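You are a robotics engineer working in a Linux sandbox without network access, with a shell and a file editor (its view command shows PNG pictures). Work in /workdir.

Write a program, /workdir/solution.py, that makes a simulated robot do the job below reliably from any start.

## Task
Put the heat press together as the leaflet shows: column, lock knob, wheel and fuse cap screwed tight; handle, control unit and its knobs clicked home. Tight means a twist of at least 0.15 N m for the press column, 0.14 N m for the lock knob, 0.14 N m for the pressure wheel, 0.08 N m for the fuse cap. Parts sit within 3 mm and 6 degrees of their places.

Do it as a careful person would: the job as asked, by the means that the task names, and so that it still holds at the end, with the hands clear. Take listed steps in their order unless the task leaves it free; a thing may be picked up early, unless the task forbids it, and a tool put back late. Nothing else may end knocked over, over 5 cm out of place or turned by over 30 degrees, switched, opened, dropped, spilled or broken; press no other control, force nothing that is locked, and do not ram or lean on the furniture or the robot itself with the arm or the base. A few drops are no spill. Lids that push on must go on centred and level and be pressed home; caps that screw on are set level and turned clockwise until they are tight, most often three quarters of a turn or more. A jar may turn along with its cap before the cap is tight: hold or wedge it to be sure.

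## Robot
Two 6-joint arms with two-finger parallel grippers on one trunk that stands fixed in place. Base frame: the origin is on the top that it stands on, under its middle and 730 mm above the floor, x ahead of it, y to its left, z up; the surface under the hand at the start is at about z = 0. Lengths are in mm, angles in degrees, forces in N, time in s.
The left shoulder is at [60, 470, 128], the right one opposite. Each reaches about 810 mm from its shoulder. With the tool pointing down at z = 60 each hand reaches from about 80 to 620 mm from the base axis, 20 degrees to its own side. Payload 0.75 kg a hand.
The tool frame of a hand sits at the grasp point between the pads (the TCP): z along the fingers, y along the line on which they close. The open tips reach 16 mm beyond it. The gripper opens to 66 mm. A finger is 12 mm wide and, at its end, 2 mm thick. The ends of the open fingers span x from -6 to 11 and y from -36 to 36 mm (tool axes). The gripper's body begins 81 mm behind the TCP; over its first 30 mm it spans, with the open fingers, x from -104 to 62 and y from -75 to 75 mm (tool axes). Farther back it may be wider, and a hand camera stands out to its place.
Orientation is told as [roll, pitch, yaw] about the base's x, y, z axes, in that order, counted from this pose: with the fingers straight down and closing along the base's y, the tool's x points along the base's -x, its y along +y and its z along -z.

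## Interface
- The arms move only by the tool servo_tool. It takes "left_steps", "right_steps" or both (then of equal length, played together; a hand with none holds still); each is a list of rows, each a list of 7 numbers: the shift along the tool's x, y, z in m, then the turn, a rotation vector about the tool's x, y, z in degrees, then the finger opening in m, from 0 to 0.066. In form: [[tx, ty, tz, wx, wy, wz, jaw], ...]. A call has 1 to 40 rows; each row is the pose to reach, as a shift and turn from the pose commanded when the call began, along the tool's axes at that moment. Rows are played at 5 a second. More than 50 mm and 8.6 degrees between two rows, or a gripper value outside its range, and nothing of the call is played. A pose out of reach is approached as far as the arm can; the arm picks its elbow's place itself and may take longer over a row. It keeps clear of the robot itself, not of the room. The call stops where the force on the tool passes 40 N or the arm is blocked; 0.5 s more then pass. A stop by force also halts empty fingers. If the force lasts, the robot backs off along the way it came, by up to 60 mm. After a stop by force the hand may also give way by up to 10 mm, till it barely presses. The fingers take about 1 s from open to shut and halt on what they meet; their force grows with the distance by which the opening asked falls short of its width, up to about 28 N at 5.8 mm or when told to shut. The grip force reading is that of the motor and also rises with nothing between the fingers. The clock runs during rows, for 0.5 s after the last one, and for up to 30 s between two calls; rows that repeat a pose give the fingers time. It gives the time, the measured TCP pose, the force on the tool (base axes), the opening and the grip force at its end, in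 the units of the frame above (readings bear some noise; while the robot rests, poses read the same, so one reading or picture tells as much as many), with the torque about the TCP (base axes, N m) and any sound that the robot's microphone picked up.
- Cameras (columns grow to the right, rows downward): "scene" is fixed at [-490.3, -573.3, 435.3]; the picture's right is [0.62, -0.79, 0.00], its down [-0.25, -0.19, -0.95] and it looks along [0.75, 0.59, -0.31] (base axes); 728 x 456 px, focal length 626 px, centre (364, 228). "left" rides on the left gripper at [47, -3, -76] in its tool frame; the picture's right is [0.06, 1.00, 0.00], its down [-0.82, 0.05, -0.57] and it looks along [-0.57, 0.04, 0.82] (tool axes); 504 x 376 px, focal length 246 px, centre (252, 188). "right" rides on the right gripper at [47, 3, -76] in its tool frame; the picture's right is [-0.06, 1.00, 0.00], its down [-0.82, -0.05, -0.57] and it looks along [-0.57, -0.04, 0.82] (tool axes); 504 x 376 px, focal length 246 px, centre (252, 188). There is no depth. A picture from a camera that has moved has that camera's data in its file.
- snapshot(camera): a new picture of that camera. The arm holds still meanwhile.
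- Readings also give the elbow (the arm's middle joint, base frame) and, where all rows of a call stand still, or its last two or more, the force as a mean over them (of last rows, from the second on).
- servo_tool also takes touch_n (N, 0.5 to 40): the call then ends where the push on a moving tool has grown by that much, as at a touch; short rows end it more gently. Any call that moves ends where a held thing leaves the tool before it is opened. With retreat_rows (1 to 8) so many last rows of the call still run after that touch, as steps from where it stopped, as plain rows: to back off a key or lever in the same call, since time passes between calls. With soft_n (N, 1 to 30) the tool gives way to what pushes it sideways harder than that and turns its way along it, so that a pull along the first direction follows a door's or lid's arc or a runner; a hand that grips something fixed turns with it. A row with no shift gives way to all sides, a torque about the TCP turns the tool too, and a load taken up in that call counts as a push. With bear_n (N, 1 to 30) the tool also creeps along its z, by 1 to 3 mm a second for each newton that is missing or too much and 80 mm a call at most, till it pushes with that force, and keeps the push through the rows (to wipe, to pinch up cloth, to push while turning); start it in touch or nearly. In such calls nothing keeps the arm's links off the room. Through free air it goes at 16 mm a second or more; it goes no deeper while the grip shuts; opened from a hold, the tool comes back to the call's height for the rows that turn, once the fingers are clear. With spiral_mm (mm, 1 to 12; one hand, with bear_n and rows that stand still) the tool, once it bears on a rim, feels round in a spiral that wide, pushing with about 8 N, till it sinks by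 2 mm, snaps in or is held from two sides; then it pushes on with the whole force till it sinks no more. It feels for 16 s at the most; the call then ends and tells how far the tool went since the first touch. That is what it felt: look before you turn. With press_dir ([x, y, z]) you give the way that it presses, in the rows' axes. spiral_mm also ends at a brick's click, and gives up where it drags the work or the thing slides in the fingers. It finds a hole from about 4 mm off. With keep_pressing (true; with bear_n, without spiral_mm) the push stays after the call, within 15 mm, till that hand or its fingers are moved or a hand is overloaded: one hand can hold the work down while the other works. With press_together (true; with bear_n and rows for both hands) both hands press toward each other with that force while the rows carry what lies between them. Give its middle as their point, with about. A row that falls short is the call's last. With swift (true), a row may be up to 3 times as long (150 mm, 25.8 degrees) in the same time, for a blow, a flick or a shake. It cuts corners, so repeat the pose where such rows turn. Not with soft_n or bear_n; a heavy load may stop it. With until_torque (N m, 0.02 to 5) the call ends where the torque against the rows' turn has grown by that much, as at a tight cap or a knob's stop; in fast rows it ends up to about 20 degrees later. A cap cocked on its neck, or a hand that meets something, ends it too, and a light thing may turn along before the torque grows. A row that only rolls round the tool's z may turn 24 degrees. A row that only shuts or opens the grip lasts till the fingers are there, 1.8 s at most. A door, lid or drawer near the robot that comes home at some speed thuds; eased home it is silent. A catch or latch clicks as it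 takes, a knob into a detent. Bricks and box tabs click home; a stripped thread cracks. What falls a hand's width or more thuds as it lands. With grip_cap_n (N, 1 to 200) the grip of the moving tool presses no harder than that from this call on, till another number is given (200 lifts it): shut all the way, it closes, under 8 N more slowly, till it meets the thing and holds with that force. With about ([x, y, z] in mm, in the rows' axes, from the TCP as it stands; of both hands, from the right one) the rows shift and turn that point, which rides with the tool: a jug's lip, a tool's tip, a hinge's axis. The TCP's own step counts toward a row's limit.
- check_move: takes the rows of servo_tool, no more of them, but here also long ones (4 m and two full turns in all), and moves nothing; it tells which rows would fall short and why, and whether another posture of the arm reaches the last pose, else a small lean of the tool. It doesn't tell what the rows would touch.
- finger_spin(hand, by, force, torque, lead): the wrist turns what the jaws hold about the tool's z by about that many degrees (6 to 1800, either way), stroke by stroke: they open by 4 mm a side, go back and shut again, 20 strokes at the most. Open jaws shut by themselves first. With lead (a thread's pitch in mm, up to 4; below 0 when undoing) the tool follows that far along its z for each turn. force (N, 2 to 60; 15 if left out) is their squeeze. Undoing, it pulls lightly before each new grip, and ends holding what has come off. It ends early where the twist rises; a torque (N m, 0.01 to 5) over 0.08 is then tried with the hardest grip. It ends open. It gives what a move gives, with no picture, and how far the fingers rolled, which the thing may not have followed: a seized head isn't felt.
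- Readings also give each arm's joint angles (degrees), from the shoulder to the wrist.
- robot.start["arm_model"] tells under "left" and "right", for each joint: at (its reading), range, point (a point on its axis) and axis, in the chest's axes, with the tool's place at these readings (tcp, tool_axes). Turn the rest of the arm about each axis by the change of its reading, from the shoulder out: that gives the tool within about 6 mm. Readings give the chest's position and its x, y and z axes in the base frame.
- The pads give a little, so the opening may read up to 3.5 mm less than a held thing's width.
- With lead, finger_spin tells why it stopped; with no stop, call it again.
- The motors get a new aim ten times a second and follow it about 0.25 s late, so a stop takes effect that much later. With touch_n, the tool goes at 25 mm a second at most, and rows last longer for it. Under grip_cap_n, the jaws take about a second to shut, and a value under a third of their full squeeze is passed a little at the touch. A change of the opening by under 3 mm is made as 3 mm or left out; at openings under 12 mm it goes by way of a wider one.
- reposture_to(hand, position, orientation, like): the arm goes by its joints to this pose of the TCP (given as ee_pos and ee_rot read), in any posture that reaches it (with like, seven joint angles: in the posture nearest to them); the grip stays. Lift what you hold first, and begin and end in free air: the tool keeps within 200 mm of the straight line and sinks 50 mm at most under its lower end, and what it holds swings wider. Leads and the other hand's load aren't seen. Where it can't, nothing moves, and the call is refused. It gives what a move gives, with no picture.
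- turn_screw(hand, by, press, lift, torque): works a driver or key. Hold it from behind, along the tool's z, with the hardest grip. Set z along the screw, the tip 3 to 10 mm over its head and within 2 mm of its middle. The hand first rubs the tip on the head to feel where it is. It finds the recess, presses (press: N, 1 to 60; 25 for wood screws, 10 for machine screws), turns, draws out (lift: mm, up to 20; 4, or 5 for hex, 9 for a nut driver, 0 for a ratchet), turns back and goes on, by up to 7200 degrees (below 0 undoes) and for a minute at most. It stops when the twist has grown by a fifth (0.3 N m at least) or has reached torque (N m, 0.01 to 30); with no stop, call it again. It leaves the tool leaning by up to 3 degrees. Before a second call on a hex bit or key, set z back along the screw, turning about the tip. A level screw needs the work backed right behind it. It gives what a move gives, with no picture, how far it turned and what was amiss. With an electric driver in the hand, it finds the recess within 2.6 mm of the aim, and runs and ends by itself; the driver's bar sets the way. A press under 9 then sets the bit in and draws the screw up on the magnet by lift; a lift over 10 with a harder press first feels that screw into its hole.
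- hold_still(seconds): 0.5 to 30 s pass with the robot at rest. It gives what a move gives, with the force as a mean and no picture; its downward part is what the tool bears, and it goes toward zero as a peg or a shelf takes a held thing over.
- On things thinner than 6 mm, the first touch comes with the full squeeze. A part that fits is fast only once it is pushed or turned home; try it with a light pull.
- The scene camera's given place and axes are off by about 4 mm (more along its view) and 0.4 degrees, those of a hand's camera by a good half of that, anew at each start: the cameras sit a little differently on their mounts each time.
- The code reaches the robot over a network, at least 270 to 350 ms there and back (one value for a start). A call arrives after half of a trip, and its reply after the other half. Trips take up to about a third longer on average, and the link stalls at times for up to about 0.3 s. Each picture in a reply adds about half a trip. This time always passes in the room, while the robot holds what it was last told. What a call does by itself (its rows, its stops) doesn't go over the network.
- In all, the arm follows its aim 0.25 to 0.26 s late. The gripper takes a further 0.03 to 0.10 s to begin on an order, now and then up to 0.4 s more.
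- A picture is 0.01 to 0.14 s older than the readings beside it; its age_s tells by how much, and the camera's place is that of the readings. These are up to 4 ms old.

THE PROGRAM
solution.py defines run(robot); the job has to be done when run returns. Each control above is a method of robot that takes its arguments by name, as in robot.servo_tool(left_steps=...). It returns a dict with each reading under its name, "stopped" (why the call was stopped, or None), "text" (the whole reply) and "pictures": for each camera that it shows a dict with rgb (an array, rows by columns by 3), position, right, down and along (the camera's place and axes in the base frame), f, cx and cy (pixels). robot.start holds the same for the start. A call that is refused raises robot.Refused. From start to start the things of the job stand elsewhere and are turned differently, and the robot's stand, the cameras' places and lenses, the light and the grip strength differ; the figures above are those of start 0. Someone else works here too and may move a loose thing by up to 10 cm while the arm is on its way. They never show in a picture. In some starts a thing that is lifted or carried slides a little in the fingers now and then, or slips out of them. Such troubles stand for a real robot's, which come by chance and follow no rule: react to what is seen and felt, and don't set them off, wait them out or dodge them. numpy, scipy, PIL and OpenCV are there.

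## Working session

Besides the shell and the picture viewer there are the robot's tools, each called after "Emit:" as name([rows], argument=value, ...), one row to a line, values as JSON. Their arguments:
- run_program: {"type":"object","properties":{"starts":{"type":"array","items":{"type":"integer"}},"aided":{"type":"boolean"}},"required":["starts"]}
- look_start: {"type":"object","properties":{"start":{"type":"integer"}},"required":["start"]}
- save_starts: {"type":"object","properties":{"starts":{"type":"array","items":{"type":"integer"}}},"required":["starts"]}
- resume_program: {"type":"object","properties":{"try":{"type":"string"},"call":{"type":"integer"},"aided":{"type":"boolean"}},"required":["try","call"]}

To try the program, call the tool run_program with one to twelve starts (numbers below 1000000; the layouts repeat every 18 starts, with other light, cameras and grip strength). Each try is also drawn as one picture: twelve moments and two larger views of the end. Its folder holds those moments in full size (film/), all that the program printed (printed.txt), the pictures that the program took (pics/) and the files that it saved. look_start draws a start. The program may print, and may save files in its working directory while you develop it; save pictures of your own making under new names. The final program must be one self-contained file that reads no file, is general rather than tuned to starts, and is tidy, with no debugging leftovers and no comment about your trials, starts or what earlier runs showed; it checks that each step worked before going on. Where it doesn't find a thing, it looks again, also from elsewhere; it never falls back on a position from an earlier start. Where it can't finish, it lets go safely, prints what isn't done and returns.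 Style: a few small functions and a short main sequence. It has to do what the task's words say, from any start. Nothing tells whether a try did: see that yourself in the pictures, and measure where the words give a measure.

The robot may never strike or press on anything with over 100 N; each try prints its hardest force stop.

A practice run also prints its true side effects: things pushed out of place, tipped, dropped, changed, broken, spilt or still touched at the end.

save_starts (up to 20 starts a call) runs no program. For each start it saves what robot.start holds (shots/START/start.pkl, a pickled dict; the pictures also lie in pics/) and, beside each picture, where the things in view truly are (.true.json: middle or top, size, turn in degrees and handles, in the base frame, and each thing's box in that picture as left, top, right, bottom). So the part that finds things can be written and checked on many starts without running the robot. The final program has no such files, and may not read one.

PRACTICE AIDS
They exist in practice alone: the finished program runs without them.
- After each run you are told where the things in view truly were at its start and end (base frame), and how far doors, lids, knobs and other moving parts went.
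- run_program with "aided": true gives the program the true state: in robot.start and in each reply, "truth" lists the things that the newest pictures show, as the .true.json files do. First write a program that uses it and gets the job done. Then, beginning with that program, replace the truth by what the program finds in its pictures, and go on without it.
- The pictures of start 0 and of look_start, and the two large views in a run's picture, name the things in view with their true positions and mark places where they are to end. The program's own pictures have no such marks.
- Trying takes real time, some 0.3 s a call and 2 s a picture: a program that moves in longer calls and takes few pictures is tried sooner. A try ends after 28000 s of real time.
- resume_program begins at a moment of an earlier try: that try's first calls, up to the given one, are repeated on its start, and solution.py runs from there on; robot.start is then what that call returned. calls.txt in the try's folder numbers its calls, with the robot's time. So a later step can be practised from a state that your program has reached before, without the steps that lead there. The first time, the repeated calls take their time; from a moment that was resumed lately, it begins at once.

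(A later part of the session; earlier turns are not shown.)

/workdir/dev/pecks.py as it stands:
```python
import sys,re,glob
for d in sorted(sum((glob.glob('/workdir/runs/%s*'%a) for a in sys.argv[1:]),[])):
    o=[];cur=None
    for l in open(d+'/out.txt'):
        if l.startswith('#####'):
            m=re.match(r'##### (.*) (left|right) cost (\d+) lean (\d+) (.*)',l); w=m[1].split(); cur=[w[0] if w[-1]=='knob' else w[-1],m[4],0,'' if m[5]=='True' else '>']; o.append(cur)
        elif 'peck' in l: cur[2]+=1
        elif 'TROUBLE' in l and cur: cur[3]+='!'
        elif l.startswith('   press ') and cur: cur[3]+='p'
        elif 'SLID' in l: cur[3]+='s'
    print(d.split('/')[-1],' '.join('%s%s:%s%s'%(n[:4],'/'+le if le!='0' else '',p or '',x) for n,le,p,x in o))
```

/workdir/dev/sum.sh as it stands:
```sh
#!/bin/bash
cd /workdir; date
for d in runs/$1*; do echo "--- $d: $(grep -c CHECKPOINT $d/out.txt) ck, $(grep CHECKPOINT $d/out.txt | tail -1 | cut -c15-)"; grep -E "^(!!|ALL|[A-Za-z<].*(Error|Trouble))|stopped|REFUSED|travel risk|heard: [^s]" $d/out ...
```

Emit:
run_program(starts=[38,43,45,46,48,49,50,51,52,53], aided=true)

```text
start 38: the program ran to its end; ended at 2900 s after 1473 calls; force stops 3, the hardest at 41 N; side effects: none; picture: runs/037_start38/film.png
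truly, at the start (base frame, mm): heat press base middle [315.0, 45.0, 25.0], turned 18.0 degrees; lower platen middle [232.0, 392.0, 15.0], turned -90.0 degrees; silicone pad middle [315.0, 392.0, 11.0], turned -90.0 degrees; heater head middle [400.0, 392.0, 54.0], turned -90.0 degrees; coil spring middle [327.0, 255.0, 18.0], turned 46.0 degrees; spacer tube middle [147.0, 320.0, 40.0], turned -4.0 degrees; press arm middle [475.0, 367.0, 18.0], turned 0.0 degrees; fuse middle [385.0, -335.0, 21.0], turned -90.0 degrees; press column middle [465.0, 248.0, 73.0], turned -90.0 degrees; lock knob middle [212.0, -136.0, 17.0], turned -63.0 degrees; pressure wheel middle [129.0, -199.0, 12.0], turned -149.0 degrees; handle rod middle [460.0, -335.0, 48.0], turned -90.0 degrees; handle grip middle [276.0, -322.0, 18.0], turned -78.0 degrees; control unit middle [425.0, -175.0, 34.0], turned -90.0 degrees; heat knob middle [315.0, -170.0, 13.0], turned -90.0 degrees; time knob middle [431.0, -278.0, 13.0], turned -159.0 degrees
truly, at the end (base frame, mm): heat press base middle [315.0, 45.0, 25.0], turned 18.0 degrees; lower platen middle [291.0, -10.0, 50.0], turned -161.0 degrees; silicone pad middle [290.0, -10.0, 62.0], turned 19.0 degrees; heater head middle [290.0, -10.0, 117.0], turned -162.0 degrees; spacer tube middle [257.0, 94.0, 85.0], turned 14.0 degrees; press arm middle [274.0, 42.0, 137.0], turned 18.0 degrees; lock knob middle [257.0, 95.0, 162.0], turned 0.0 degrees; pressure wheel middle [290.0, -10.0, 162.0], turned 138.0 degrees; handle rod middle [274.0, 42.0, 175.0], turned -44.0 degrees; handle grip middle [274.0, 41.0, 220.0], turned -142.0 degrees; control unit middle [392.0, 60.0, 42.0], turned 18.0 degrees; heat knob middle [403.0, 25.0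, 68.0], turned -108.0 degrees; time knob middle [392.0, 62.0, 68.0], turned -131.0 degrees; fuse cap middle [380.0, 96.0, 66.0], turned 99.0 degrees; platen tray middle [350.0, 340.0, 10.0], turned -90.0 degrees; control tray middle [350.0, -250.0, 13.0], turned -90.0 degrees

start 43: the program ran to its end; ended at 3746 s after 1702 calls; force stops 2, the hardest at 41 N; side effects: none; picture: runs/037_start43/film.png
truly, at the start (base frame, mm): heat press base middle [316.0, 32.0, 25.0], turned -166.0 degrees; lower platen middle [232.0, 392.0, 15.0], turned -90.0 degrees; silicone pad middle [315.0, 392.0, 11.0], turned -90.0 degrees; heater head middle [400.0, 392.0, 54.0], turned -90.0 degrees; coil spring middle [309.0, 279.0, 18.0], turned 153.0 degrees; spacer tube middle [58.0, 282.0, 40.0], turned 2.0 degrees; press arm middle [475.0, 367.0, 18.0], turned 0.0 degrees; fuse middle [385.0, -335.0, 21.0], turned -90.0 degrees; press column middle [465.0, 248.0, 73.0], turned -90.0 degrees; lock knob middle [112.0, -114.0, 12.0], turned -2.0 degrees; pressure wheel middle [83.0, -247.0, 12.0], turned 125.0 degrees; handle grip middle [231.0, -272.0, 18.0], turned -41.0 degrees; control unit middle [425.0, -175.0, 34.0], turned -90.0 degrees; heat knob middle [315.0, -170.0, 13.0], turned -90.0 degrees; time knob middle [330.0, -235.0, 13.0], turned -139.0 degrees; fuse cap middle [482.0, -284.0, 12.0], turned -120.0 degrees
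truly, at the end (base frame, mm): heat press base middle [316.0, 32.0, 25.0], turned -166.0 degrees; lower platen middle [344.0, 86.0, 50.0], turned 15.0 degrees; silicone pad middle [344.0, 85.0, 62.0], turned 15.0 degrees; heater head middle [344.0, 85.0, 117.0], turned -166.0 degrees; coil spring middle [344.0, 85.0, 111.0], turned 137.0 degrees; spacer tube middle [371.0, -21.0, 85.0], turned -127.0 degrees; press arm middle [357.0, 32.0, 137.0], turned -166.0 degrees; lock knob middle [371.0, -21.0, 162.0], turned -19.0 degrees; pressure wheel middle [344.0, 85.0, 162.0], turned -65.0 degrees; handle rod middle [357.0, 32.0, 175.0], turned -44.0 degrees; handle grip middle [357.0, 32.0, 220.0], turned -100.0 degrees; control unit middle [238.0, 23.0, 42.0], turned -166.0 degrees; heat knob middle [229.0, 58.0, 68.0], turned -79.0 degrees; time knob middle [239.0, 21.0, 68.0], turned -125.0 degrees; fuse cap middle [248.0, -14.0, 66.0], turned -30.0 degrees; platen tray middle [350.0, 340.0, 10.0], turned -90.0 degrees

start 45: the program ran to its end; ended at 2972 s after 1354 calls; force stops 1, the hardest at 40 N; side effects: none; picture: runs/037_start45/film.png
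truly, at the start (base frame, mm): heat press base middle [346.0, 66.0, 25.0], turned -93.0 degrees; lower platen middle [232.0, 392.0, 15.0], turned -90.0 degrees; silicone pad middle [315.0, 392.0, 11.0], turned -90.0 degrees; heater head middle [403.0, 362.0, 54.0], turned -87.0 degrees; coil spring middle [245.0, 300.0, 18.0], turned -143.0 degrees; spacer tube middle [130.0, 322.0, 40.0], turned 145.0 degrees; press arm middle [475.0, 367.0, 18.0], turned 0.0 degrees; fuse middle [385.0, -335.0, 21.0], turned -90.0 degrees; press column middle [465.0, 248.0, 73.0], turned -90.0 degrees; lock knob middle [270.0, -229.0, 17.0], turned 8.0 degrees; pressure wheel middle [121.0, -140.0, 12.0], turned -79.0 degrees; handle grip middle [132.0, -354.0, 13.0], turned -116.0 degrees; control unit middle [425.0, -175.0, 34.0], turned -90.0 degrees; heat knob middle [474.0, -86.0, 8.0], turned -93.0 degrees; time knob middle [318.0, -281.0, 13.0], turned 56.0 degrees; fuse cap middle [376.0, -420.0, 7.0], turned -117.0 degrees
truly, at the end (base frame, mm): heat press base middle [346.0, 66.0, 25.0], turned -93.0 degrees; lower platen middle [303.0, 108.0, 50.0], turned 88.0 degrees; heater head middle [302.0, 108.0, 117.0], turned -94.0 degrees; press arm middle [358.0, 106.0, 137.0], turned -93.0 degrees; lock knob middle [413.0, 103.0, 162.0], turned 30.0 degrees; pressure wheel middle [303.0, 108.0, 162.0], turned -38.0 degrees; handle rod middle [421.0, -310.0, 22.0], turned 63.0 degrees; handle grip middle [132.0, -354.0, 13.0], turned -116.0 degrees; control unit middle [333.0, -12.0, 42.0], turned -93.0 degrees; heat knob middle [297.0, -10.0, 68.0], turned -171.0 degrees; time knob middle [335.0, -12.0, 68.0], turned 68.0 degrees; fuse cap middle [371.0, -13.0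, 66.0], turned -135.0 degrees; platen tray middle [350.0, 340.0, 10.0], turned -90.0 degrees; control tray middle [351.0, -249.0, 13.0], turned -90.0 degrees

start 46: the program ran to its end; ended at 4348 s after 2210 calls; force stops 4, the hardest at 43 N; side effects: none; picture: runs/037_start46/film.png
truly, at the start (base frame, mm): heat press base middle [366.0, 57.0, 25.0], turned 99.0 degrees; lower platen middle [232.0, 392.0, 15.0], turned -90.0 degrees; silicone pad middle [315.0, 392.0, 11.0], turned -90.0 degrees; heater head middle [400.0, 392.0, 54.0], turned -90.0 degrees; coil spring middle [313.0, 309.0, 18.0], turned 6.0 degrees; spacer tube middle [284.0, 248.0, 45.0], turned 10.0 degrees; press arm middle [475.0, 367.0, 18.0], turned 0.0 degrees; fuse middle [376.0, -327.0, 21.0], turned -90.0 degrees; press column middle [465.0, 248.0, 73.0], turned -90.0 degrees; pressure wheel middle [235.0, -129.0, 17.0], turned 107.0 degrees; handle rod middle [451.0, -327.0, 48.0], turned -90.0 degrees; handle grip middle [218.0, -245.0, 18.0], turned 8.0 degrees; control unit middle [415.0, -167.0, 34.0], turned -90.0 degrees; heat knob middle [304.0, -163.0, 13.0], turned -90.0 degrees; fuse cap middle [302.0, -322.0, 12.0], turned 128.0 degrees; control tray middle [340.0, -243.0, 13.0], turned -90.0 degrees
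truly, at the end (base frame, mm): heat press base middle [366.0, 57.0, 25.0], turned 99.0 degrees; lower platen middle [417.0, 24.0, 50.0], turned 99.0 degrees; silicone pad middle [417.0, 24.0, 62.0], turned -81.0 degrees; heater head middle [423.0, 22.0, 117.0], turned 98.0 degrees; coil spring middle [424.0, 22.0, 111.0], turned -12.0 degrees; spacer tube middle [308.0, 7.0, 85.0], turned 3.0 degrees; press arm middle [496.0, 351.0, 22.0], turned 1.0 degrees; press column middle [308.0, 7.0, 99.0], turned -142.0 degrees; pressure wheel middle [235.0, -129.0, 17.0], turned 107.0 degrees; handle grip middle [218.0, -245.0, 18.0], turned 5.0 degrees; control unit middle [364.0, 135.0, 42.0], turned 99.0 degrees; heat knob middle [399.0, 141.0, 68.0], turned -50.0 degrees; time knob middle [362.0, 135.0, 68.0], turned -23.0 degrees; fuse cap middle [326.0, 130.0, 66.0], turned -72.0 degrees; platen tray middle [359.0, 340.0, 10.0], turned -90.0 degrees; control tray middle [339.0, -243.0, 13.0], turned -90.0 degrees

start 48: the program ran to its end; ended at 1297 s after 568 calls; force stops 1, the hardest at 40 N; side effects: none; picture: runs/037_start48/film.png
truly, at the start (base frame, mm): heat press base middle [299.0, 4.0, 25.0], turned 165.0 degrees; lower platen middle [232.0, 342.0, 15.0], turned -90.0 degrees; silicone pad middle [315.0, 342.0, 11.0], turned -90.0 degrees; heater head middle [400.0, 342.0, 54.0], turned -90.0 degrees; coil spring middle [112.0, 215.0, 13.0], turned 47.0 degrees; spacer tube middle [303.0, 214.0, 45.0], turned 42.0 degrees; press arm middle [475.0, 317.0, 18.0], turned 0.0 degrees; fuse middle [385.0, -385.0, 21.0], turned -90.0 degrees; press column middle [465.0, 198.0, 73.0], turned -90.0 degrees; lock knob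 middle [228.0, -263.0, 17.0], turned -113.0 degrees; handle rod middle [460.0, -385.0, 48.0], turned -90.0 degrees; handle grip middle [238.0, -366.0, 18.0], turned 132.0 degrees; control unit middle [425.0, -225.0, 34.0], turned -90.0 degrees; heat knob middle [315.0, -220.0, 13.0], turned -90.0 degrees; time knob middle [365.0, -345.0, 13.0], turned 63.0 degrees; fuse cap middle [339.0, -284.0, 12.0], turned 1.0 degrees
truly, at the end (base frame, mm): heat press base middle [300.0, 3.0, 25.0], turned 165.0 degrees; lower platen middle [232.0, 342.0, 15.0], turned -90.0 degrees; silicone pad middle [315.0, 342.0, 11.0], turned -90.0 degrees; heater head middle [400.0, 342.0, 54.0], turned -90.0 degrees; coil spring middle [112.0, 215.0, 13.0], turned 47.0 degrees; spacer tube middle [303.0, 214.0, 45.0], turned 42.0 degrees; press arm middle [475.0, 317.0, 18.0], turned 0.0 degrees; fuse middle [217.0, -4.0, 51.0], turned -30.0 degrees; press column middle [322.0, -70.0, 99.0], turned -131.0 degrees; lock knob middle [228.0, -263.0, 17.0], turned -113.0 degrees; pressure wheel middle [28.0, -268.0, 12.0], turned -76.0 degrees; handle rod middle [460.0, -385.0, 48.0], turned -90.0 degrees; handle grip middle [234.0, -369.0, 18.0], turned -149.0 degrees; control unit middle [227.0, 33.0, 42.0], turned 165.0 degrees; heat knob middle [236.0, 68.0, 68.0], turned -60.0 degrees; time knob middle [226.0, 31.0, 68.0], turned 50.0 degrees

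start 49: the program ran to its end; ended at 2971 s after 1351 calls; force stops 2, the hardest at 40 N; side effects: none; picture: runs/037_start49/film.png
truly, at the start (base frame, mm): heat press base middle [348.0, 66.0, 25.0], turned -8.0 degrees; lower platen middle [227.0, 407.0, 15.0], turned -91.0 degrees; silicone pad middle [310.0, 406.0, 11.0], turned -91.0 degrees; heater head middle [395.0, 404.0, 54.0], turned -91.0 degrees; coil spring middle [48.0, 232.0, 13.0], turned 5.0 degrees; spacer tube middle [317.0, 312.0, 45.0], turned -168.0 degrees; press arm middle [470.0, 377.0, 18.0], turned -1.0 degrees; press column middle [457.0, 259.0, 73.0], turned -91.0 degrees; lock knob middle [59.0, -129.0, 12.0], turned -115.0 degrees; pressure wheel middle [83.0, -280.0, 12.0], turned -80.0 degrees; handle rod middle [460.0, -335.0, 48.0], turned -90.0 degrees; handle grip middle [255.0, -177.0, 18.0], turned -145.0 degrees; control unit middle [425.0, -175.0, 34.0], turned -90.0 degrees; heat knob middle [322.0, -150.0, 13.0], turned 5.0 degrees; time knob middle [334.0, -295.0, 13.0], turned 119.0 degrees; fuse cap middle [313.0, -415.0, 7.0], turned 2.0 degrees
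truly, at the end (base frame, mm): heat press base middle [348.0, 66.0, 25.0], turned -8.0 degrees; lower platen middle [301.0, 26.0, 50.0], turned 172.0 degrees; silicone pad middle [302.0, 27.0, 62.0], turned -8.0 degrees; heater head middle [301.0, 26.0, 117.0], turned 170.0 degrees; coil spring middle [302.0, 26.0, 111.0], turned 117.0 degrees; spacer tube middle [318.0, 136.0, 85.0], turned -175.0 degrees; press arm middle [309.0, 81.0, 137.0], turned -9.0 degrees; lock knob middle [318.0, 136.0, 162.0], turned 130.0 degrees; pressure wheel middle [301.0, 26.0, 162.0], turned 122.0 degrees; handle rod middle [309.0, 81.0, 175.0], turned -38.0 degrees; handle grip middle [309.0, 80.0, 220.0], turned -128.0 degrees; control unit middle [424.0, 44.0, 42.0], turned -8.0 degrees; heat knob middle [419.0, 9.0, 68.0], turned -17.0 degrees; time knob middle [424.0, 46.0, 68.0], turned -16.0 degrees; fuse cap middle [429.0, 82.0, 66.0], turned -78.0 degrees; platen tray middle [344.0, 353.0, 10.0], turned -91.0 degrees

start 50: the program ran to its end; ended at 2724 s after 1234 calls; force stops 2, the hardest at 40 N; side effects: none; picture: runs/037_start50/film.png
truly, at the start (base frame, mm): heat press base middle [327.0, 22.0, 25.0], turned 3.0 degrees; lower platen middle [232.0, 392.0, 15.0], turned -90.0 degrees; silicone pad middle [317.0, 381.0, 11.0], turned 96.0 degrees; heater head middle [400.0, 392.0, 54.0], turned -90.0 degrees; coil spring middle [261.0, 227.0, 18.0], turned -74.0 degrees; spacer tube middle [173.0, 203.0, 40.0], turned 45.0 degrees; press arm middle [475.0, 367.0, 18.0], turned 0.0 degrees; fuse middle [385.0, -335.0, 21.0], turned -90.0 degrees; press column middle [465.0, 248.0, 73.0], turned -90.0 degrees; lock knob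 middle [164.0, -132.0, 12.0], turned -176.0 degrees; pressure wheel middle [245.0, -251.0, 17.0], turned 89.0 degrees; handle rod middle [460.0, -335.0, 48.0], turned -90.0 degrees; handle grip middle [47.0, -214.0, 13.0], turned -14.0 degrees; control unit middle [425.0, -175.0, 34.0], turned -90.0 degrees; heat knob middle [305.0, -137.0, 13.0], turned 96.0 degrees; time knob middle [458.0, -419.0, 8.0], turned -126.0 degrees
truly, at the end (base frame, mm): heat press base middle [327.0, 22.0, 25.0], turned 3.0 degrees; lower platen middle [290.0, -25.0, 50.0], turned 3.0 degrees; silicone pad middle [290.0, -24.0, 62.0], turned -177.0 degrees; heater head middle [290.0, -25.0, 117.0], turned -177.0 degrees; coil spring middle [290.0, -26.0, 111.0], turned -55.0 degrees; spacer tube middle [284.0, 85.0, 85.0], turned 77.0 degrees; press arm middle [287.0, 30.0, 137.0], turned 3.0 degrees; lock knob middle [284.0, 85.0, 162.0], turned 178.0 degrees; pressure wheel middle [290.0, -25.0, 162.0], turned 92.0 degrees; handle rod middle [287.0, 30.0, 175.0], turned -42.0 degrees; handle grip middle [287.0, 29.0, 220.0], turned -123.0 degrees; control unit middle [406.0, 16.0, 42.0], turned 3.0 degrees; heat knob middle [408.0, -20.0, 68.0], turned 89.0 degrees; time knob middle [406.0, 18.0, 68.0], turned -74.0 degrees; fuse cap middle [404.0, 54.0, 66.0], turned 32.0 degrees; platen tray middle [350.0, 340.0, 10.0], turned -90.0 degrees

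start 51: the program ran to its end; ended at 3759 s after 1982 calls; force stops 1, the hardest at 40 N; side effects: none; picture: runs/037_start51/film.png
truly, at the start (base frame, mm): heat press base middle [351.0, -70.0, 25.0], turned -86.0 degrees; lower platen middle [28.0, 206.0, 10.0], turned 65.0 degrees; silicone pad middle [315.0, 292.0, 11.0], turned -90.0 degrees; heater head middle [400.0, 292.0, 54.0], turned -90.0 degrees; coil spring middle [237.0, 319.0, 18.0], turned 13.0 degrees; spacer tube middle [298.0, 174.0, 45.0], turned -33.0 degrees; press arm middle [475.0, 267.0, 18.0], turned 0.0 degrees; fuse middle [385.0, -435.0, 21.0], turned -90.0 degrees; press column middle [465.0, 148.0, 73.0], turned -90.0 degrees; lock knob middle [124.0, -329.0, 12.0], turned 179.0 degrees; pressure wheel middle [12.0, -336.0, 12.0], turned 101.0 degrees; handle rod middle [460.0, -435.0, 48.0], turned -90.0 degrees; handle grip middle [69.0, -225.0, 13.0], turned -168.0 degrees; control unit middle [425.0, -275.0, 34.0], turned -90.0 degrees; heat knob middle [315.0, -270.0, 13.0], turned -90.0 degrees; time knob middle [270.0, -513.0, 8.0], turned 127.0 degrees
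truly, at the end (base frame, mm): heat press base middle [351.0, -70.0, 25.0], turned -86.0 degrees; lower platen middle [303.0, -33.0, 50.0], turned 95.0 degrees; silicone pad middle [303.0, -33.0, 62.0], turned -85.0 degrees; heater head middle [310.0, -36.0, 117.0], turned -83.0 degrees; coil spring middle [309.0, -36.0, 111.0], turned -1.0 degrees; spacer tube middle [413.0, -26.0, 85.0], turned -43.0 degrees; press arm middle [484.0, 280.0, 18.0], turned 0.0 degrees; press column middle [413.0, -26.0, 99.0], turned -114.0 degrees; lock knob middle [124.0, -329.0, 12.0], turned 179.0 degrees; pressure wheel middle [12.0, -336.0, 12.0], turned 101.0 degrees; handle rod middle [460.0, -435.0, 48.0], turned -90.0 degrees; handle grip middle [69.0, -225.0, 13.0], turned -168.0 degrees; control unit middle [346.0, -149.0, 42.0], turned -86.0 degrees; heat knob middle [310.0, -151.0, 68.0], turned -116.0 degrees; time knob middle [348.0, -149.0, 68.0], turned 101.0 degrees; control tray middle [350.0, -350.0, 13.0], turned -90.0 degrees

start 52: the program ran to its end; ended at 2524 s after 1166 calls; force stops 1, the hardest at 41 N; side effects: none; picture: runs/037_start52/film.png
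truly, at the start (base frame, mm): heat press base middle [281.0, -12.0, 25.0], turned -155.0 degrees; lower platen middle [232.0, 342.0, 15.0], turned -90.0 degrees; silicone pad middle [63.0, 246.0, 6.0], turned -137.0 degrees; heater head middle [355.0, 319.0, 54.0], turned 156.0 degrees; coil spring middle [159.0, 163.0, 13.0], turned -67.0 degrees; spacer tube middle [296.0, 227.0, 45.0], turned 17.0 degrees; press arm middle [475.0, 317.0, 18.0], turned 0.0 degrees; fuse middle [385.0, -385.0, 21.0], turned -90.0 degrees; press column middle [465.0, 198.0, 73.0], turned -90.0 degrees; lock knob middle [68.0, -338.0, 12.0], turned 76.0 degrees; pressure wheel middle [268.0, -414.0, 17.0], turned -57.0 degrees; handle rod middle [460.0, -385.0, 48.0], turned -90.0 degrees; handle grip middle [59.0, -258.0, 13.0], turned -137.0 degrees; control unit middle [425.0, -225.0, 34.0], turned -90.0 degrees; heat knob middle [315.0, -220.0, 13.0], turned -90.0 degrees; time knob middle [358.0, -330.0, 13.0], turned 28.0 degrees
truly, at the end (base frame, mm): heat press base middle [281.0, -12.0, 25.0], turned -156.0 degrees; lower platen middle [299.0, 45.0, 50.0], turned -156.0 degrees; silicone pad middle [298.0, 45.0, 62.0], turned 24.0 degrees; heater head middle [298.0, 45.0, 117.0], turned -156.0 degrees; coil spring middle [299.0, 45.0, 111.0], turned -22.0 degrees; spacer tube middle [344.0, -55.0, 85.0], turned 12.0 degrees; press arm middle [321.0, -5.0, 137.0], turned -155.0 degrees; lock knob middle [344.0, -55.0, 162.0], turned -158.0 degrees; pressure wheel middle [298.0, 45.0, 162.0], turned -25.0 degrees; handle rod middle [321.0, -5.0, 175.0], turned -48.0 degrees; handle grip middle [321.0, -5.0, 220.0], turned -143.0 degrees; control unit middle [206.0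, -35.0, 42.0], turned -156.0 degrees; heat knob middle [191.0, -3.0, 68.0], turned -51.0 degrees; time knob middle [207.0, -37.0, 68.0], turned 81.0 degrees; fuse cap middle [221.0, -70.0, 66.0], turned 20.0 degrees; control tray middle [349.0, -300.0, 13.0], turned -90.0 degrees

start 53: the program ran to its end; ended at 2988 s after 1378 calls; force stops 1, the hardest at 40 N; side effects: none; picture: runs/037_start53/film.png
truly, at the start (base frame, mm): heat press base middle [362.0, 66.0, 25.0], turned 9.0 degrees; lower platen middle [232.0, 392.0, 15.0], turned -90.0 degrees; silicone pad middle [315.0, 392.0, 11.0], turned -90.0 degrees; heater head middle [392.0, 345.0, 54.0], turned -102.0 degrees; coil spring middle [122.0, 227.0, 13.0], turned 11.0 degrees; spacer tube middle [94.0, 321.0, 40.0], turned -161.0 degrees; press arm middle [475.0, 367.0, 18.0], turned 0.0 degrees; fuse middle [385.0, -335.0, 21.0], turned -90.0 degrees; press column middle [465.0, 248.0, 73.0], turned -90.0 degrees; lock knob middle [176.0, -169.0, 14.0], turned -152.0 degrees; handle rod middle [460.0, -335.0, 48.0], turned -90.0 degrees; handle grip middle [245.0, -299.0, 18.0], turned -11.0 degrees; control unit middle [425.0, -175.0, 34.0], turned -90.0 degrees; heat knob middle [341.0, -148.0, 13.0], turned 99.0 degrees; time knob middle [415.0, -317.0, 13.0], turned 58.0 degrees; fuse cap middle [311.0, -289.0, 12.0], turned 1.0 degrees
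truly, at the end (base frame, mm): heat press base middle [362.0, 67.0, 25.0], turned 8.0 degrees; lower platen middle [330.0, 16.0, 50.0], turned 9.0 degrees; silicone pad middle [330.0, 16.0, 62.0], turned -171.0 degrees; heater head middle [328.0, 16.0, 117.0], turned -172.0 degrees; coil spring middle [329.0, 16.0, 111.0], turned 29.0 degrees; spacer tube middle [313.0, 125.0, 85.0], turned -78.0 degrees; press arm middle [321.0, 70.0, 137.0], turned 8.0 degrees; lock knob middle [313.0, 125.0, 162.0], turned -108.0 degrees; pressure wheel middle [328.0, 16.0, 162.0], turned -35.0 degrees; handle rod middle [321.0, 70.0, 175.0], turned -37.0 degrees; handle grip middle [321.0, 70.0, 220.0], turned -30.0 degrees; control unit middle [441.0, 68.0, 42.0], turned 8.0 degrees; heat knob middle [446.0, 33.0, 68.0], turned 100.0 degrees; time knob middle [441.0, 70.0, 68.0], turned -17.0 degrees; fuse cap middle [435.0, 106.0, 66.0], turned 58.0 degrees; platen tray middle [350.0, 340.0, 10.0], turned -90.0 degrees
```

```bash
cd /workdir; dev/sum.sh 037 12 | grep -v "stopped in"; python3 dev/pecks.py 037 | cut -c1-300
```

```text
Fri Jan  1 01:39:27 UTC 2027
--- runs/037_start38: 17 ck, fuse cap real 3051 cpu 224 call 1470
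ALL DONE
--- runs/037_start43: 17 ck, fuse cap real 3782 cpu 248 call 1699
!!!!! TROUBLE 465 the lower platen does not go into its place
!!!!! TROUBLE 659 the lower platen does not go into its place
   travel risk 125.00625 0.0
   [1620 servo_tool t=3554.6] heard: pop
ALL DONE
--- runs/037_start45: 15 ck, fuse cap real 3338 cpu 215 call 1351
!!!!! TROUBLE 903 the handle rod does not go into its place
   travel risk 338.085 0.0
!!!!! TROUBLE 933 the handle rod is not where it was
!!!!! TROUBLE 950 the fingers do not get down round the handle rod
!!!!! TROUBLE 974 the fingers missed the handle rod
!!!!! TROUBLE 988 the handle rod is not where it was
<run_path>.Trouble: the handle rod is not where it was
!!!!! GAVE UP handle rod
!!!!! TROUBLE 1107 the fuse does not go home
   [1272 servo_tool t=2784.2] heard: pop
ALL DONE
--- runs/037_start46: 12 ck, fuse cap real 4399 cpu 329 call 2207
!!!!! TROUBLE 405 the lower platen does not go into its place
!!!!! TROUBLE 789 the press arm does not go into its place
!!!!! TROUBLE 1014 the press arm does not go into its place
!!!!! TROUBLE 1259 the press arm does not go into its place
!!!!! TROUBLE 1510 the press arm does not go into its place
!!!!! TROUBLE 1766 the press arm does not go into its place
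<run_path>.Trouble: the press arm does not go into its place
!!!!! GAVE UP press arm
!!!!! TROUBLE 1964 the fuse does not go home
!!!!! TROUBLE 1999 the fuse does not go home
--- runs/037_start48: 7 ck, fuse cap real 1257 cpu 124 call 565
!!!!! TROUBLE 55 the press column is not where it was
!!!!! TROUBLE 64 the press column is not where it was
!!!!! TROUBLE 246 the spacer tube is not where it was
!!!!! TROUBLE 255 the spacer tube is not where it was
!!!!! TROUBLE 264 the spacer tube is not where it was
!!!!! TROUBLE 273 the spacer tube is not where it was
!!!!! TROUBLE 282 the spacer tube is not where it was
<run_path>.Trouble: the spacer tube is not where it was
!!!!! GAVE UP spacer tube
ALL DONE
--- runs/037_start49: 17 ck, fuse cap real 3192 cpu 202 call 1348
!!!!! TROUBLE 342 the coil spring is not where it was
!!!!! TROUBLE 1107 the fuse does not go home
!!!!! TROUBLE 1149 the fuse does not go home
ALL DONE
--- runs/037_start50: 17 ck, fuse cap real 2958 cpu 199 call 1231
!!!!! TROUBLE 423 the press arm is not between the fingers
!!!!! TROUBLE 987 the fuse does not go home
ALL DONE
--- runs/037_start51: 12 ck, fuse cap real 4071 cpu 298 call 1979
!!!!! TROUBLE 661 the press arm does not go into its place
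!!!!! TROUBLE 906 the press arm does not go into its place
!!!!! TROUBLE 1153 the press arm does not go into its place
!!!!! TROUBLE 1426 the press arm does not go into its place
!!!!! TROUBLE 1682 the press arm does not go into its place
<run_path>.Trouble: the press arm does not go into its place
!!!!! GAVE UP press arm
   [1943 servo_tool t=3660.9] heard: pop
   [1961 servo_tool t=3708.4] heard: pop
ALL DONE
--- runs/037_start52: 17 ck, fuse cap real 2760 cpu 190 call 1163
ALL DONE
--- runs/037_start53: 17 ck, fuse cap real 3130 cpu 230 call 1375
!!!!! TROUBLE 494 the right hand was stopped on its way
ALL DONE
037_start38 colu:1 tube:1 plat/20:1s pad:1 head/10:1 spri/10:1s arm:2 whee/10:1 lock/40:1s rod/20:1 grip/50:1 unit:> unit:> unit/10:2 fuse/40:2p time/20:1 heat/20:1 cap:> cap:1
037_start43 colu/20:1 tube/30:1 plat/20:9sssssss! plat/40:9ss! plat/10:3 pad/10:1 head:1 spri:1s arm/10:4 whee/30:1 lock/20:1 rod/30:2 grip/50:1 unit:1 fuse:1p time:1 heat/10:1 cap:1p
037_start45 colu:1 tube/10:1 plat/20:1 pad:1 head:1 spri:1s arm:3 whee/20:1s lock/50:1s rod/40:9! rod/60:! rod/60:! rod/90:! rod/90:! unit:1 fuse/10:1sp!p time:1 heat:1 cap:1p
037_start46 colu/10:1 tube/20:1 plat/30:9sss! plat/10:1 pad/10:2 head/20:1 spri/20:1s arm/20:10! arm/20:10! arm/20:10! arm/20:10! arm/20:10s! unit:> unit:1 fuse/30:1p!p!p time/40:1 heat/30:1 cap/30:1
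037_start48 colu/30:! colu/30:! colu/30:3 tube/30:! tube/30:! tube/30:! tube/30:! tube/30:! unit:1 fuse:1sp time:1 heat/10:1 cap:1
037_start49 colu:1 tube:1 plat/10:1 pad:1 head:1 spri:! spri:1s arm:4 whee/20:1 lock/40:1 rod/30:1 grip/60:1 unit:> unit:1 fuse/40:2p!p!p time/30:1 heat/20:2 cap/30:1
037_start50 colu:1 tube:1 plat:1 pad:1 head/10:1 spri/10:1 arm:! arm:2 whee:1 lock/20:1 rod/20:1 grip/50:1 unit/10:1 fuse/20:2p!p time/20:1 heat/10:1 cap/20:1
037_start51 colu/30:1s tube/30:2 plat:1 pad:1 head/20:1 spri/20:1s arm/40:10s! arm/40:10s!s arm/40:10ss!ss arm/40:11s! arm/40:10ss!s unit:1s fuse:1p time:1 heat:1 cap:1
037_start52 colu/30:1ss tube/30:1 plat/10:2 pad:1 head:1 spri:1s arm/10:2s whee/20:1 lock/40:1 rod/20:1 grip/70:1 unit:1 fuse:1p time:1 heat:1 cap/30:1
037_start53 colu:1 tube:1 plat/10:1 pad:1 head/10:1s spri/10:1 arm:3 whee/30:! whee/10:1 lock/40:2 rod/30:1 grip/80:1 unit:> unit:1s fuse:>s fuse:1p time/40:1 heat/20:1 cap:>s cap:1
```

```bash
cd /workdir && cat dev/seg.sh dev/at.sh; grep -n -B7 "TROUBLE 55 \|TROUBLE 246" runs/037_start48/out.txt | cut -c1-170; ls runs/037_start48/o | grep -E "^(0055|0246|0244|0064)"; grep -B5 "TROUBLE 342" runs/037_start49/out.txt | cut -c1-170
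```

```text
#!/bin/bash
# dev/seg.sh RUN 'start pattern' 'end pattern' [grep -E filter] : first such segment, compact
awk -v a="$2" -v b="$3" '$0~a{p=1} p{print} p&&$0~b{exit}' /workdir/runs/$1/out.txt | grep -v check_move | grep -E "${4:-.}" | sed 's/  */ /g; s/\[ /[/g; s/ \]/]/g; s/-0\. /0 /g; s/-0\.\]/0]/g; s/\. / /g; s/\.\]/]/g' | cut -c1-${5:-150}
#!/bin/bash
# dev/at.sh RUN pattern before after [filter] [width]
grep -m1 -B$3 -A$4 -E "$2" /workdir/runs/$1/out.txt | grep -v check_move | grep -E "${5:-.}" | sed 's/  */ /g; s/\[ /[/g; s/ \]/]/g; s/-0\. /0 /g; s/-0\.\]/0]/g; s/\. / /g; s/\.\]/]/g' | cut -c1-${6:-130}
113-[-0.05  0.32  0.23 -0.27 -2.28 -2.9  -3.15 -8.66 -1.26  0.04 -0.62 -0.04  3.16 -1.83  3.6  -0.38 -0.17  0.46]
114-== CHECKPOINT found call 49
115- 53 locate press column: 0.70 s0.89 q0.79 (474 192) U0 | 0.28 s0.35 q0.80 (476 188) U-0
116- 53 see press column q0.83 n184 d[ 2.  -1.8 -0.1  0.2  0.  -0.8] err [10.8 -7.7 -1.5] tilt 0/0.1
117- 53 see press column q0.57 n210 d[-1.  -0.8  7.   0.  -0.2  1. ] err [ 9.7 -7.6 -1.2] tilt 0/0.1
118-##### press column left cost 49 lean 30 True
119- 55 see press column q0.42 n177 d[-4.9  0.  13.3  0.6 -0.2  0.1] err [ 9.7 -7.6 -1.2] tilt 0/0.1
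120:!!!!! TROUBLE 55 the press column is not where it was
--
174-   seated? True [ 0.81  0.2   0.09 -0.01 -0.   -0.  ] press column [322.0, -70.0, 99.0] yaw -131.0 tilt 0 z [33.0, 166.0] TRUE miss [0.2 0.1 0.1]
175-== CHECKPOINT press column real 723 cpu 77 call 239
176- 244 locate spacer tube: 0.91 s1.21 q0.75 (312 208) U0 | 0.26 s0.35 q0.75 (310 206) U-1 | 0.12 s0.29 q0.41 (376 82) L165
177- 244 see spacer tube q0.73 n76 d[-1.  -1.6  0.3  0.1 -0.  -0.1] err [ 8.1 -7.5  0. ] tilt 0/0.0
178- 244 see spacer tube q0.44 n56 d[ 0.8  0.4 -5.   0.1 -0.   0.1] err [ 8.1 -7.5  0. ] tilt 0/0.0
179-##### spacer tube left cost 92 lean 30 True
180- 246 see spacer tube q0.35 n93 d[ 0.8 -2.1  1.   0.1  0.2 -0.2] err [ 8.1 -7.5  0. ] tilt 0/0.0
181:!!!!! TROUBLE 246 the spacer tube is not where it was
0055_see_column.jpg
0064_see_column.jpg
0244_see_tube.jpg
0246_see_tube.jpg
 340 locate coil spring: 0.73 s1.05 q0.69 (40 230) U0 | 0.25 s0.35 q0.71 (40 230) U0 | 0.24 s0.59 q0.41 (38 230) L13
 340 see coil spring q0.80 n49 d[-0.7  0.7 -2.8  0.   0.  -0.8] err [-8.  -1.5 -0.1] tilt 0/0.0
 340 see coil spring q0.87 n51 d[-0.3 -0.5 -1.7 -0.  -0.   0.4] err [-8.2 -1.5 -0.1] tilt 0/0.0
##### coil spring left cost 53 lean 0 True
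 342 see coil spring q0.00 n62 d[-0. -0.  0.  0. -0. -0.] err [ 58.8 -60.5  -0.1] tilt 0/0.0
!!!!! TROUBLE 342 the coil spring is not where it was
```

```bash
cd /workdir && for r in 037_start46 037_start51; do echo == $r; grep -A0 "seated?.*heater head\|seated?.*spring" runs/$r/out.txt | cut -c1-220; awk '/^##### press arm/{k++} k==1' runs/$r/out.txt | grep -E "dipped|peck|####" | cut -c1-120 | head -24; done
```

```text
== 037_start46
   seated? True [-1.09 -0.08  0.66  0.86 -0.17 -0.12] heater head [418.0, 23.0, 117.0] yaw 99.0 tilt 0 z [68.0, 165.0] TRUE miss [ 1.3 -1.5  0. ]
--
   seated? True [ 0.32  0.09  1.36  0.79 -0.46  0.  ] coil spring [420.0, 20.0, 111.0] yaw -14.0 tilt 0 z [98.0, 124.0] TRUE miss [ 0. -1.  0.]
##### press arm left cost 67 lean 20 True
   dipped to 34.0/36.6 [ 1.66 -0.7  33.98]
   peck 0 stuck at 28.3 [-0.03 -1.01 28.13] [ 13.1 -23.3   2.3]
   dipped to 25.3/22.6 [ 0.81 -0.65 25.34]
   peck 0 stuck at 25.3 [ 0.82 -0.7  24.71] [-6.7 11.3 -1.5]
   dipped to 24.7/20.9 [ 1.49  0.17 24.74]
   peck 1 stuck at 24.7 [ 0.94 -0.49 20.76] [-9.8 15.5 -1.7]
   dipped to 26.7/20.3 [ 2.02  1.02 26.66]
   peck 2 stuck at 26.7 [ 2.13  1.46 25.15] [-4.6  9.9  0.2]
   dipped to 35.8/22.3 [ 5.55  2.65 28.19]
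   peck 3 stuck at 28.7 [ 6.08  1.44 32.37] [-5.1 14.  -2.5]
   dipped to 28.1/24.3 [ 2.96  0.59 26.73]
   peck 4 stuck at 28.1 [ 1.74  1.1  27.47] [-4.6  7.7 -1.2]
   dipped to 26.1/23.7 [ 1.89  0.37 26.12]
   peck 5 stuck at 26.1 [ 3.01  0.99 24.53] [-6.5 14.4 -2.9]
   dipped to 26.2/21.7 [ 2.6  -0.19 26.2 ]
   peck 6 stuck at 26.2 [ 2.2  -1.44 25.6 ] [-6.7 15.8 -2.9]
   dipped to 26.5/21.8 [ 3.03  0.67 26.47]
   peck 7 stuck at 26.5 [ 2.28  2.17 25.56] [-4.8 12.9  0. ]
   dipped to 26.1/22.1 [ 3.61  1.28 26.13]
   peck 8 stuck at 26.1 [ 5.12  1.34 25.54] [-2.7  9.6 -0.9]
   dipped to 0.0/-4.0 [ 0.16 -2.51 -0.07]
== 037_start51
   seated? True [ 1.92 -0.01 -0.28  0.03  0.11 -0.05] heater head [303.0, -35.0, 117.0] yaw -86.0 tilt 0 z [68.0, 165.0] TRUE miss [-0.3 -1.8  0. ]
--
   seated? True [ 0.77  0.13  1.43  0.2  -0.51 -0.  ] coil spring [304.0, -38.0, 111.0] yaw 0.0 tilt 0 z [98.0, 124.0] TRUE miss [ 0. -1.  0.]
##### press arm left cost 360 lean 40 True
   dipped to 32.2/36.6 [ 2.6  -0.65 32.23]
   peck 0 stuck at 26.2 [ 1.31  0.   26.17] [  8.3 -27.9   1. ]
   dipped to 26.2/22.6 [ 1.74 -1.89 26.19]
   peck 0 stuck at 26.2 [ 1.87 -0.67 20.43] [-9.1 21.7 -0.3]
   dipped to 26.3/21.8 [ 5.18 -1.78 26.3 ]
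   peck 1 stuck at 26.3 [ 4.67 -1.82 24.89] [-8.8 22.8 -1.2]
   dipped to 26.6/21.9 [ 4.05  0.74 26.55]
   peck 2 stuck at 26.6 [ 4.14  1.21 25.21] [-8.2 21.1 -3.7]
   dipped to 26.4/22.2 [ 3.34  0.83 26.41]
   peck 3 stuck at 26.4 [ 3.95 -0.07 24.99] [-2.7  3.4  1.5]
   dipped to 25.8/22.0 [ 3.1   0.26 25.84]
   peck 4 stuck at 25.8 [ 2.13  0.4  20.65] [-7.3 18.6 -0.8]
   dipped to 26.3/21.4 [ 3.33 -1.23 26.3 ]
   peck 5 stuck at 26.3 [ 4.4   0.04 24.15] [-8.  19.  -1.5]
   dipped to 25.9/21.9 [ 2.42  0.99 25.88]
   peck 6 stuck at 25.9 [ 2.05 -0.61 24.04] [-8.6 24.1 -7.4]
   dipped to 27.7/21.5 [ 4.91  1.8  27.71]
   peck 7 stuck at 27.7 [ 4.54  1.45 23.4 ] [-4.3  2.3  9.1]
   dipped to 27.5/23.3 [ 3.49  0.43 27.46]
   peck 8 stuck at 27.5 [ 5.29 -0.32 22.44] [ 0.1 -7.8  6. ]
   dipped to 0.5/-4.0 [2.1  1.01 0.47]
```

```bash
cd /workdir && sed -n 108,113p runs/037_start48/out.txt | cut -c1-170; for d in runs/037*; do grep -B2 "CHECKPOINT found" $d/out.txt | head -2 | awk '{gsub(/[][]/,""); printf "%s %s %s %s %s %s | %s %s %s || ", $13,$14,$15,$16,$17,$18,$7,$8,$9}'; echo; done; grep " 49 see base" runs/037_start48/out.txt | tail -24 | awk '{printf "%s ", $4}'; python3 dev/mont.py runs/037_start48/o/0055_see_column.jpg runs/037_start48/o/0053_see_column.jpg runs/037_start48/o/0244_see_tube.jpg runs/037_start48/o/0246_see_tube.jpg -c 2
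```

```text
 49 locate fuse cap: 0.74 s1.29 q0.57 (344 -294) U0 | 0.31 s0.67 q0.46 (344 -294) L-105 | 0.24 s0.67 q0.35 (344 -294) L75
 49 see fuse cap q0.93 n13 d[-0.1  0.1 -1.5 -0.   0.   0.1] err [ 4.8 -9.5 -0.1] tilt 0/0.0
 49 see fuse cap q0.95 n18 d[-0.8  1.  -1.5 -0.  -0.   0.2] err [ 4.7 -9.1 -0. ] tilt 0/0.0
 49 see fuse cap q0.90 n9 d[ 2.7 -0.4 -4.1  0.  -0.  -0.1] err [ 4.7 -9.1 -0. ] tilt 0/0.0
[-0.77  0.09 -0.8   3.94 -0.57 -0.44  4.76  0.01 11.97  0.48  0.21  0.14 -5.98 -1.68  2.11  0.2   1.28 -0.7 ]
[-0.05  0.32  0.23 -0.27 -2.28 -2.9  -3.15 -8.66 -1.26  0.04 -0.62 -0.04  3.16 -1.83  3.6  -0.38 -0.17  0.46]
0.05 3.22 1.57 0.02 0.23 -0.13 | -4.4 3.35 -2.72 || -0.37 -1.43 -1.36 -0.21 -0.08 0.23 | 0.14 -1.04 -3.28 || 
1.65 -0.16 -1.54 -0.22 -0.16 -0.33 | 5.2 -6.94 -4.22 || -1.45 -2.95 -0.19 0.03 -0.16 0.03 | 0.38 -6.04 -2.8 || 
0.86 -0.31 -0.5 -0.14 0.12 -0.17 | -2.19 5.75 -2.82 || -0.92 -1.47 -6.11 -0.09 -0.03 0.07 | 3.6 5.64 -3.94 || 
1.46 -2.28 3.19 -0.09 -0.09 -0.1 | -9.77 -5.69 -4.11 || 0.53 -1.97 0.45 -0.1 0.09 0.16 | -7.6 -0.02 -3.04 || 
-5.98 -1.68 2.11 0.2 1.28 -0.7 | 4.76 0.01 11.97 || 3.16 -1.83 3.6 -0.38 -0.17 0.46 | -3.15 -8.66 -1.26 || 
-1.62 -0.05 3.12 0.07 0.47 0.04 | -1.8 -1.08 -5.42 || -0.85 2.23 2.76 -0.41 0.11 -0.22 | -1.79 1.89 -3.8 || 
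-2.69 -3.42 -2.34 -0.2 0.21 -0.16 | -1.54 -1.66 -3.12 || -0.5 -1.72 -2.78 -0.24 -0.15 -0.05 | -3.16 1.36 -3.07 || 
0.2 -0.02 -2.9 -0.38 -0.2 -0.14 | -1.26 -2.76 -3.02 || -1.75 -1.88 3.68 -0.13 0.09 0.18 | -1. -2.24 -3.41 || 
-1.46 -0.02 4.31 0.08 -0.05 0.04 | 0.09 8.49 -2.08 || 0.15 -1.98 -2.64 -0.1 -0.1 0.29 | 6.4 11.04 -4.8 || 
-0.13 0.03 -1.76 -0.07 0.21 0.01 | 1.61 -5.1 -4.21 || 1.66 0.37 -1.94 -0.26 -0.22 0.08 | -0.18 -2.49 -0.78 || 
q0.85 q0.49 q0.59 q0.59 q0.76 q0.93 q0.73 q0.89 q0.90 q0.72 q0.79 q0.71 q0.65 q0.95 q0.85 q0.91 q0.37 q0.74 q0.86 q0.44 q0.48 q0.62 q0.78 q0.93 
```

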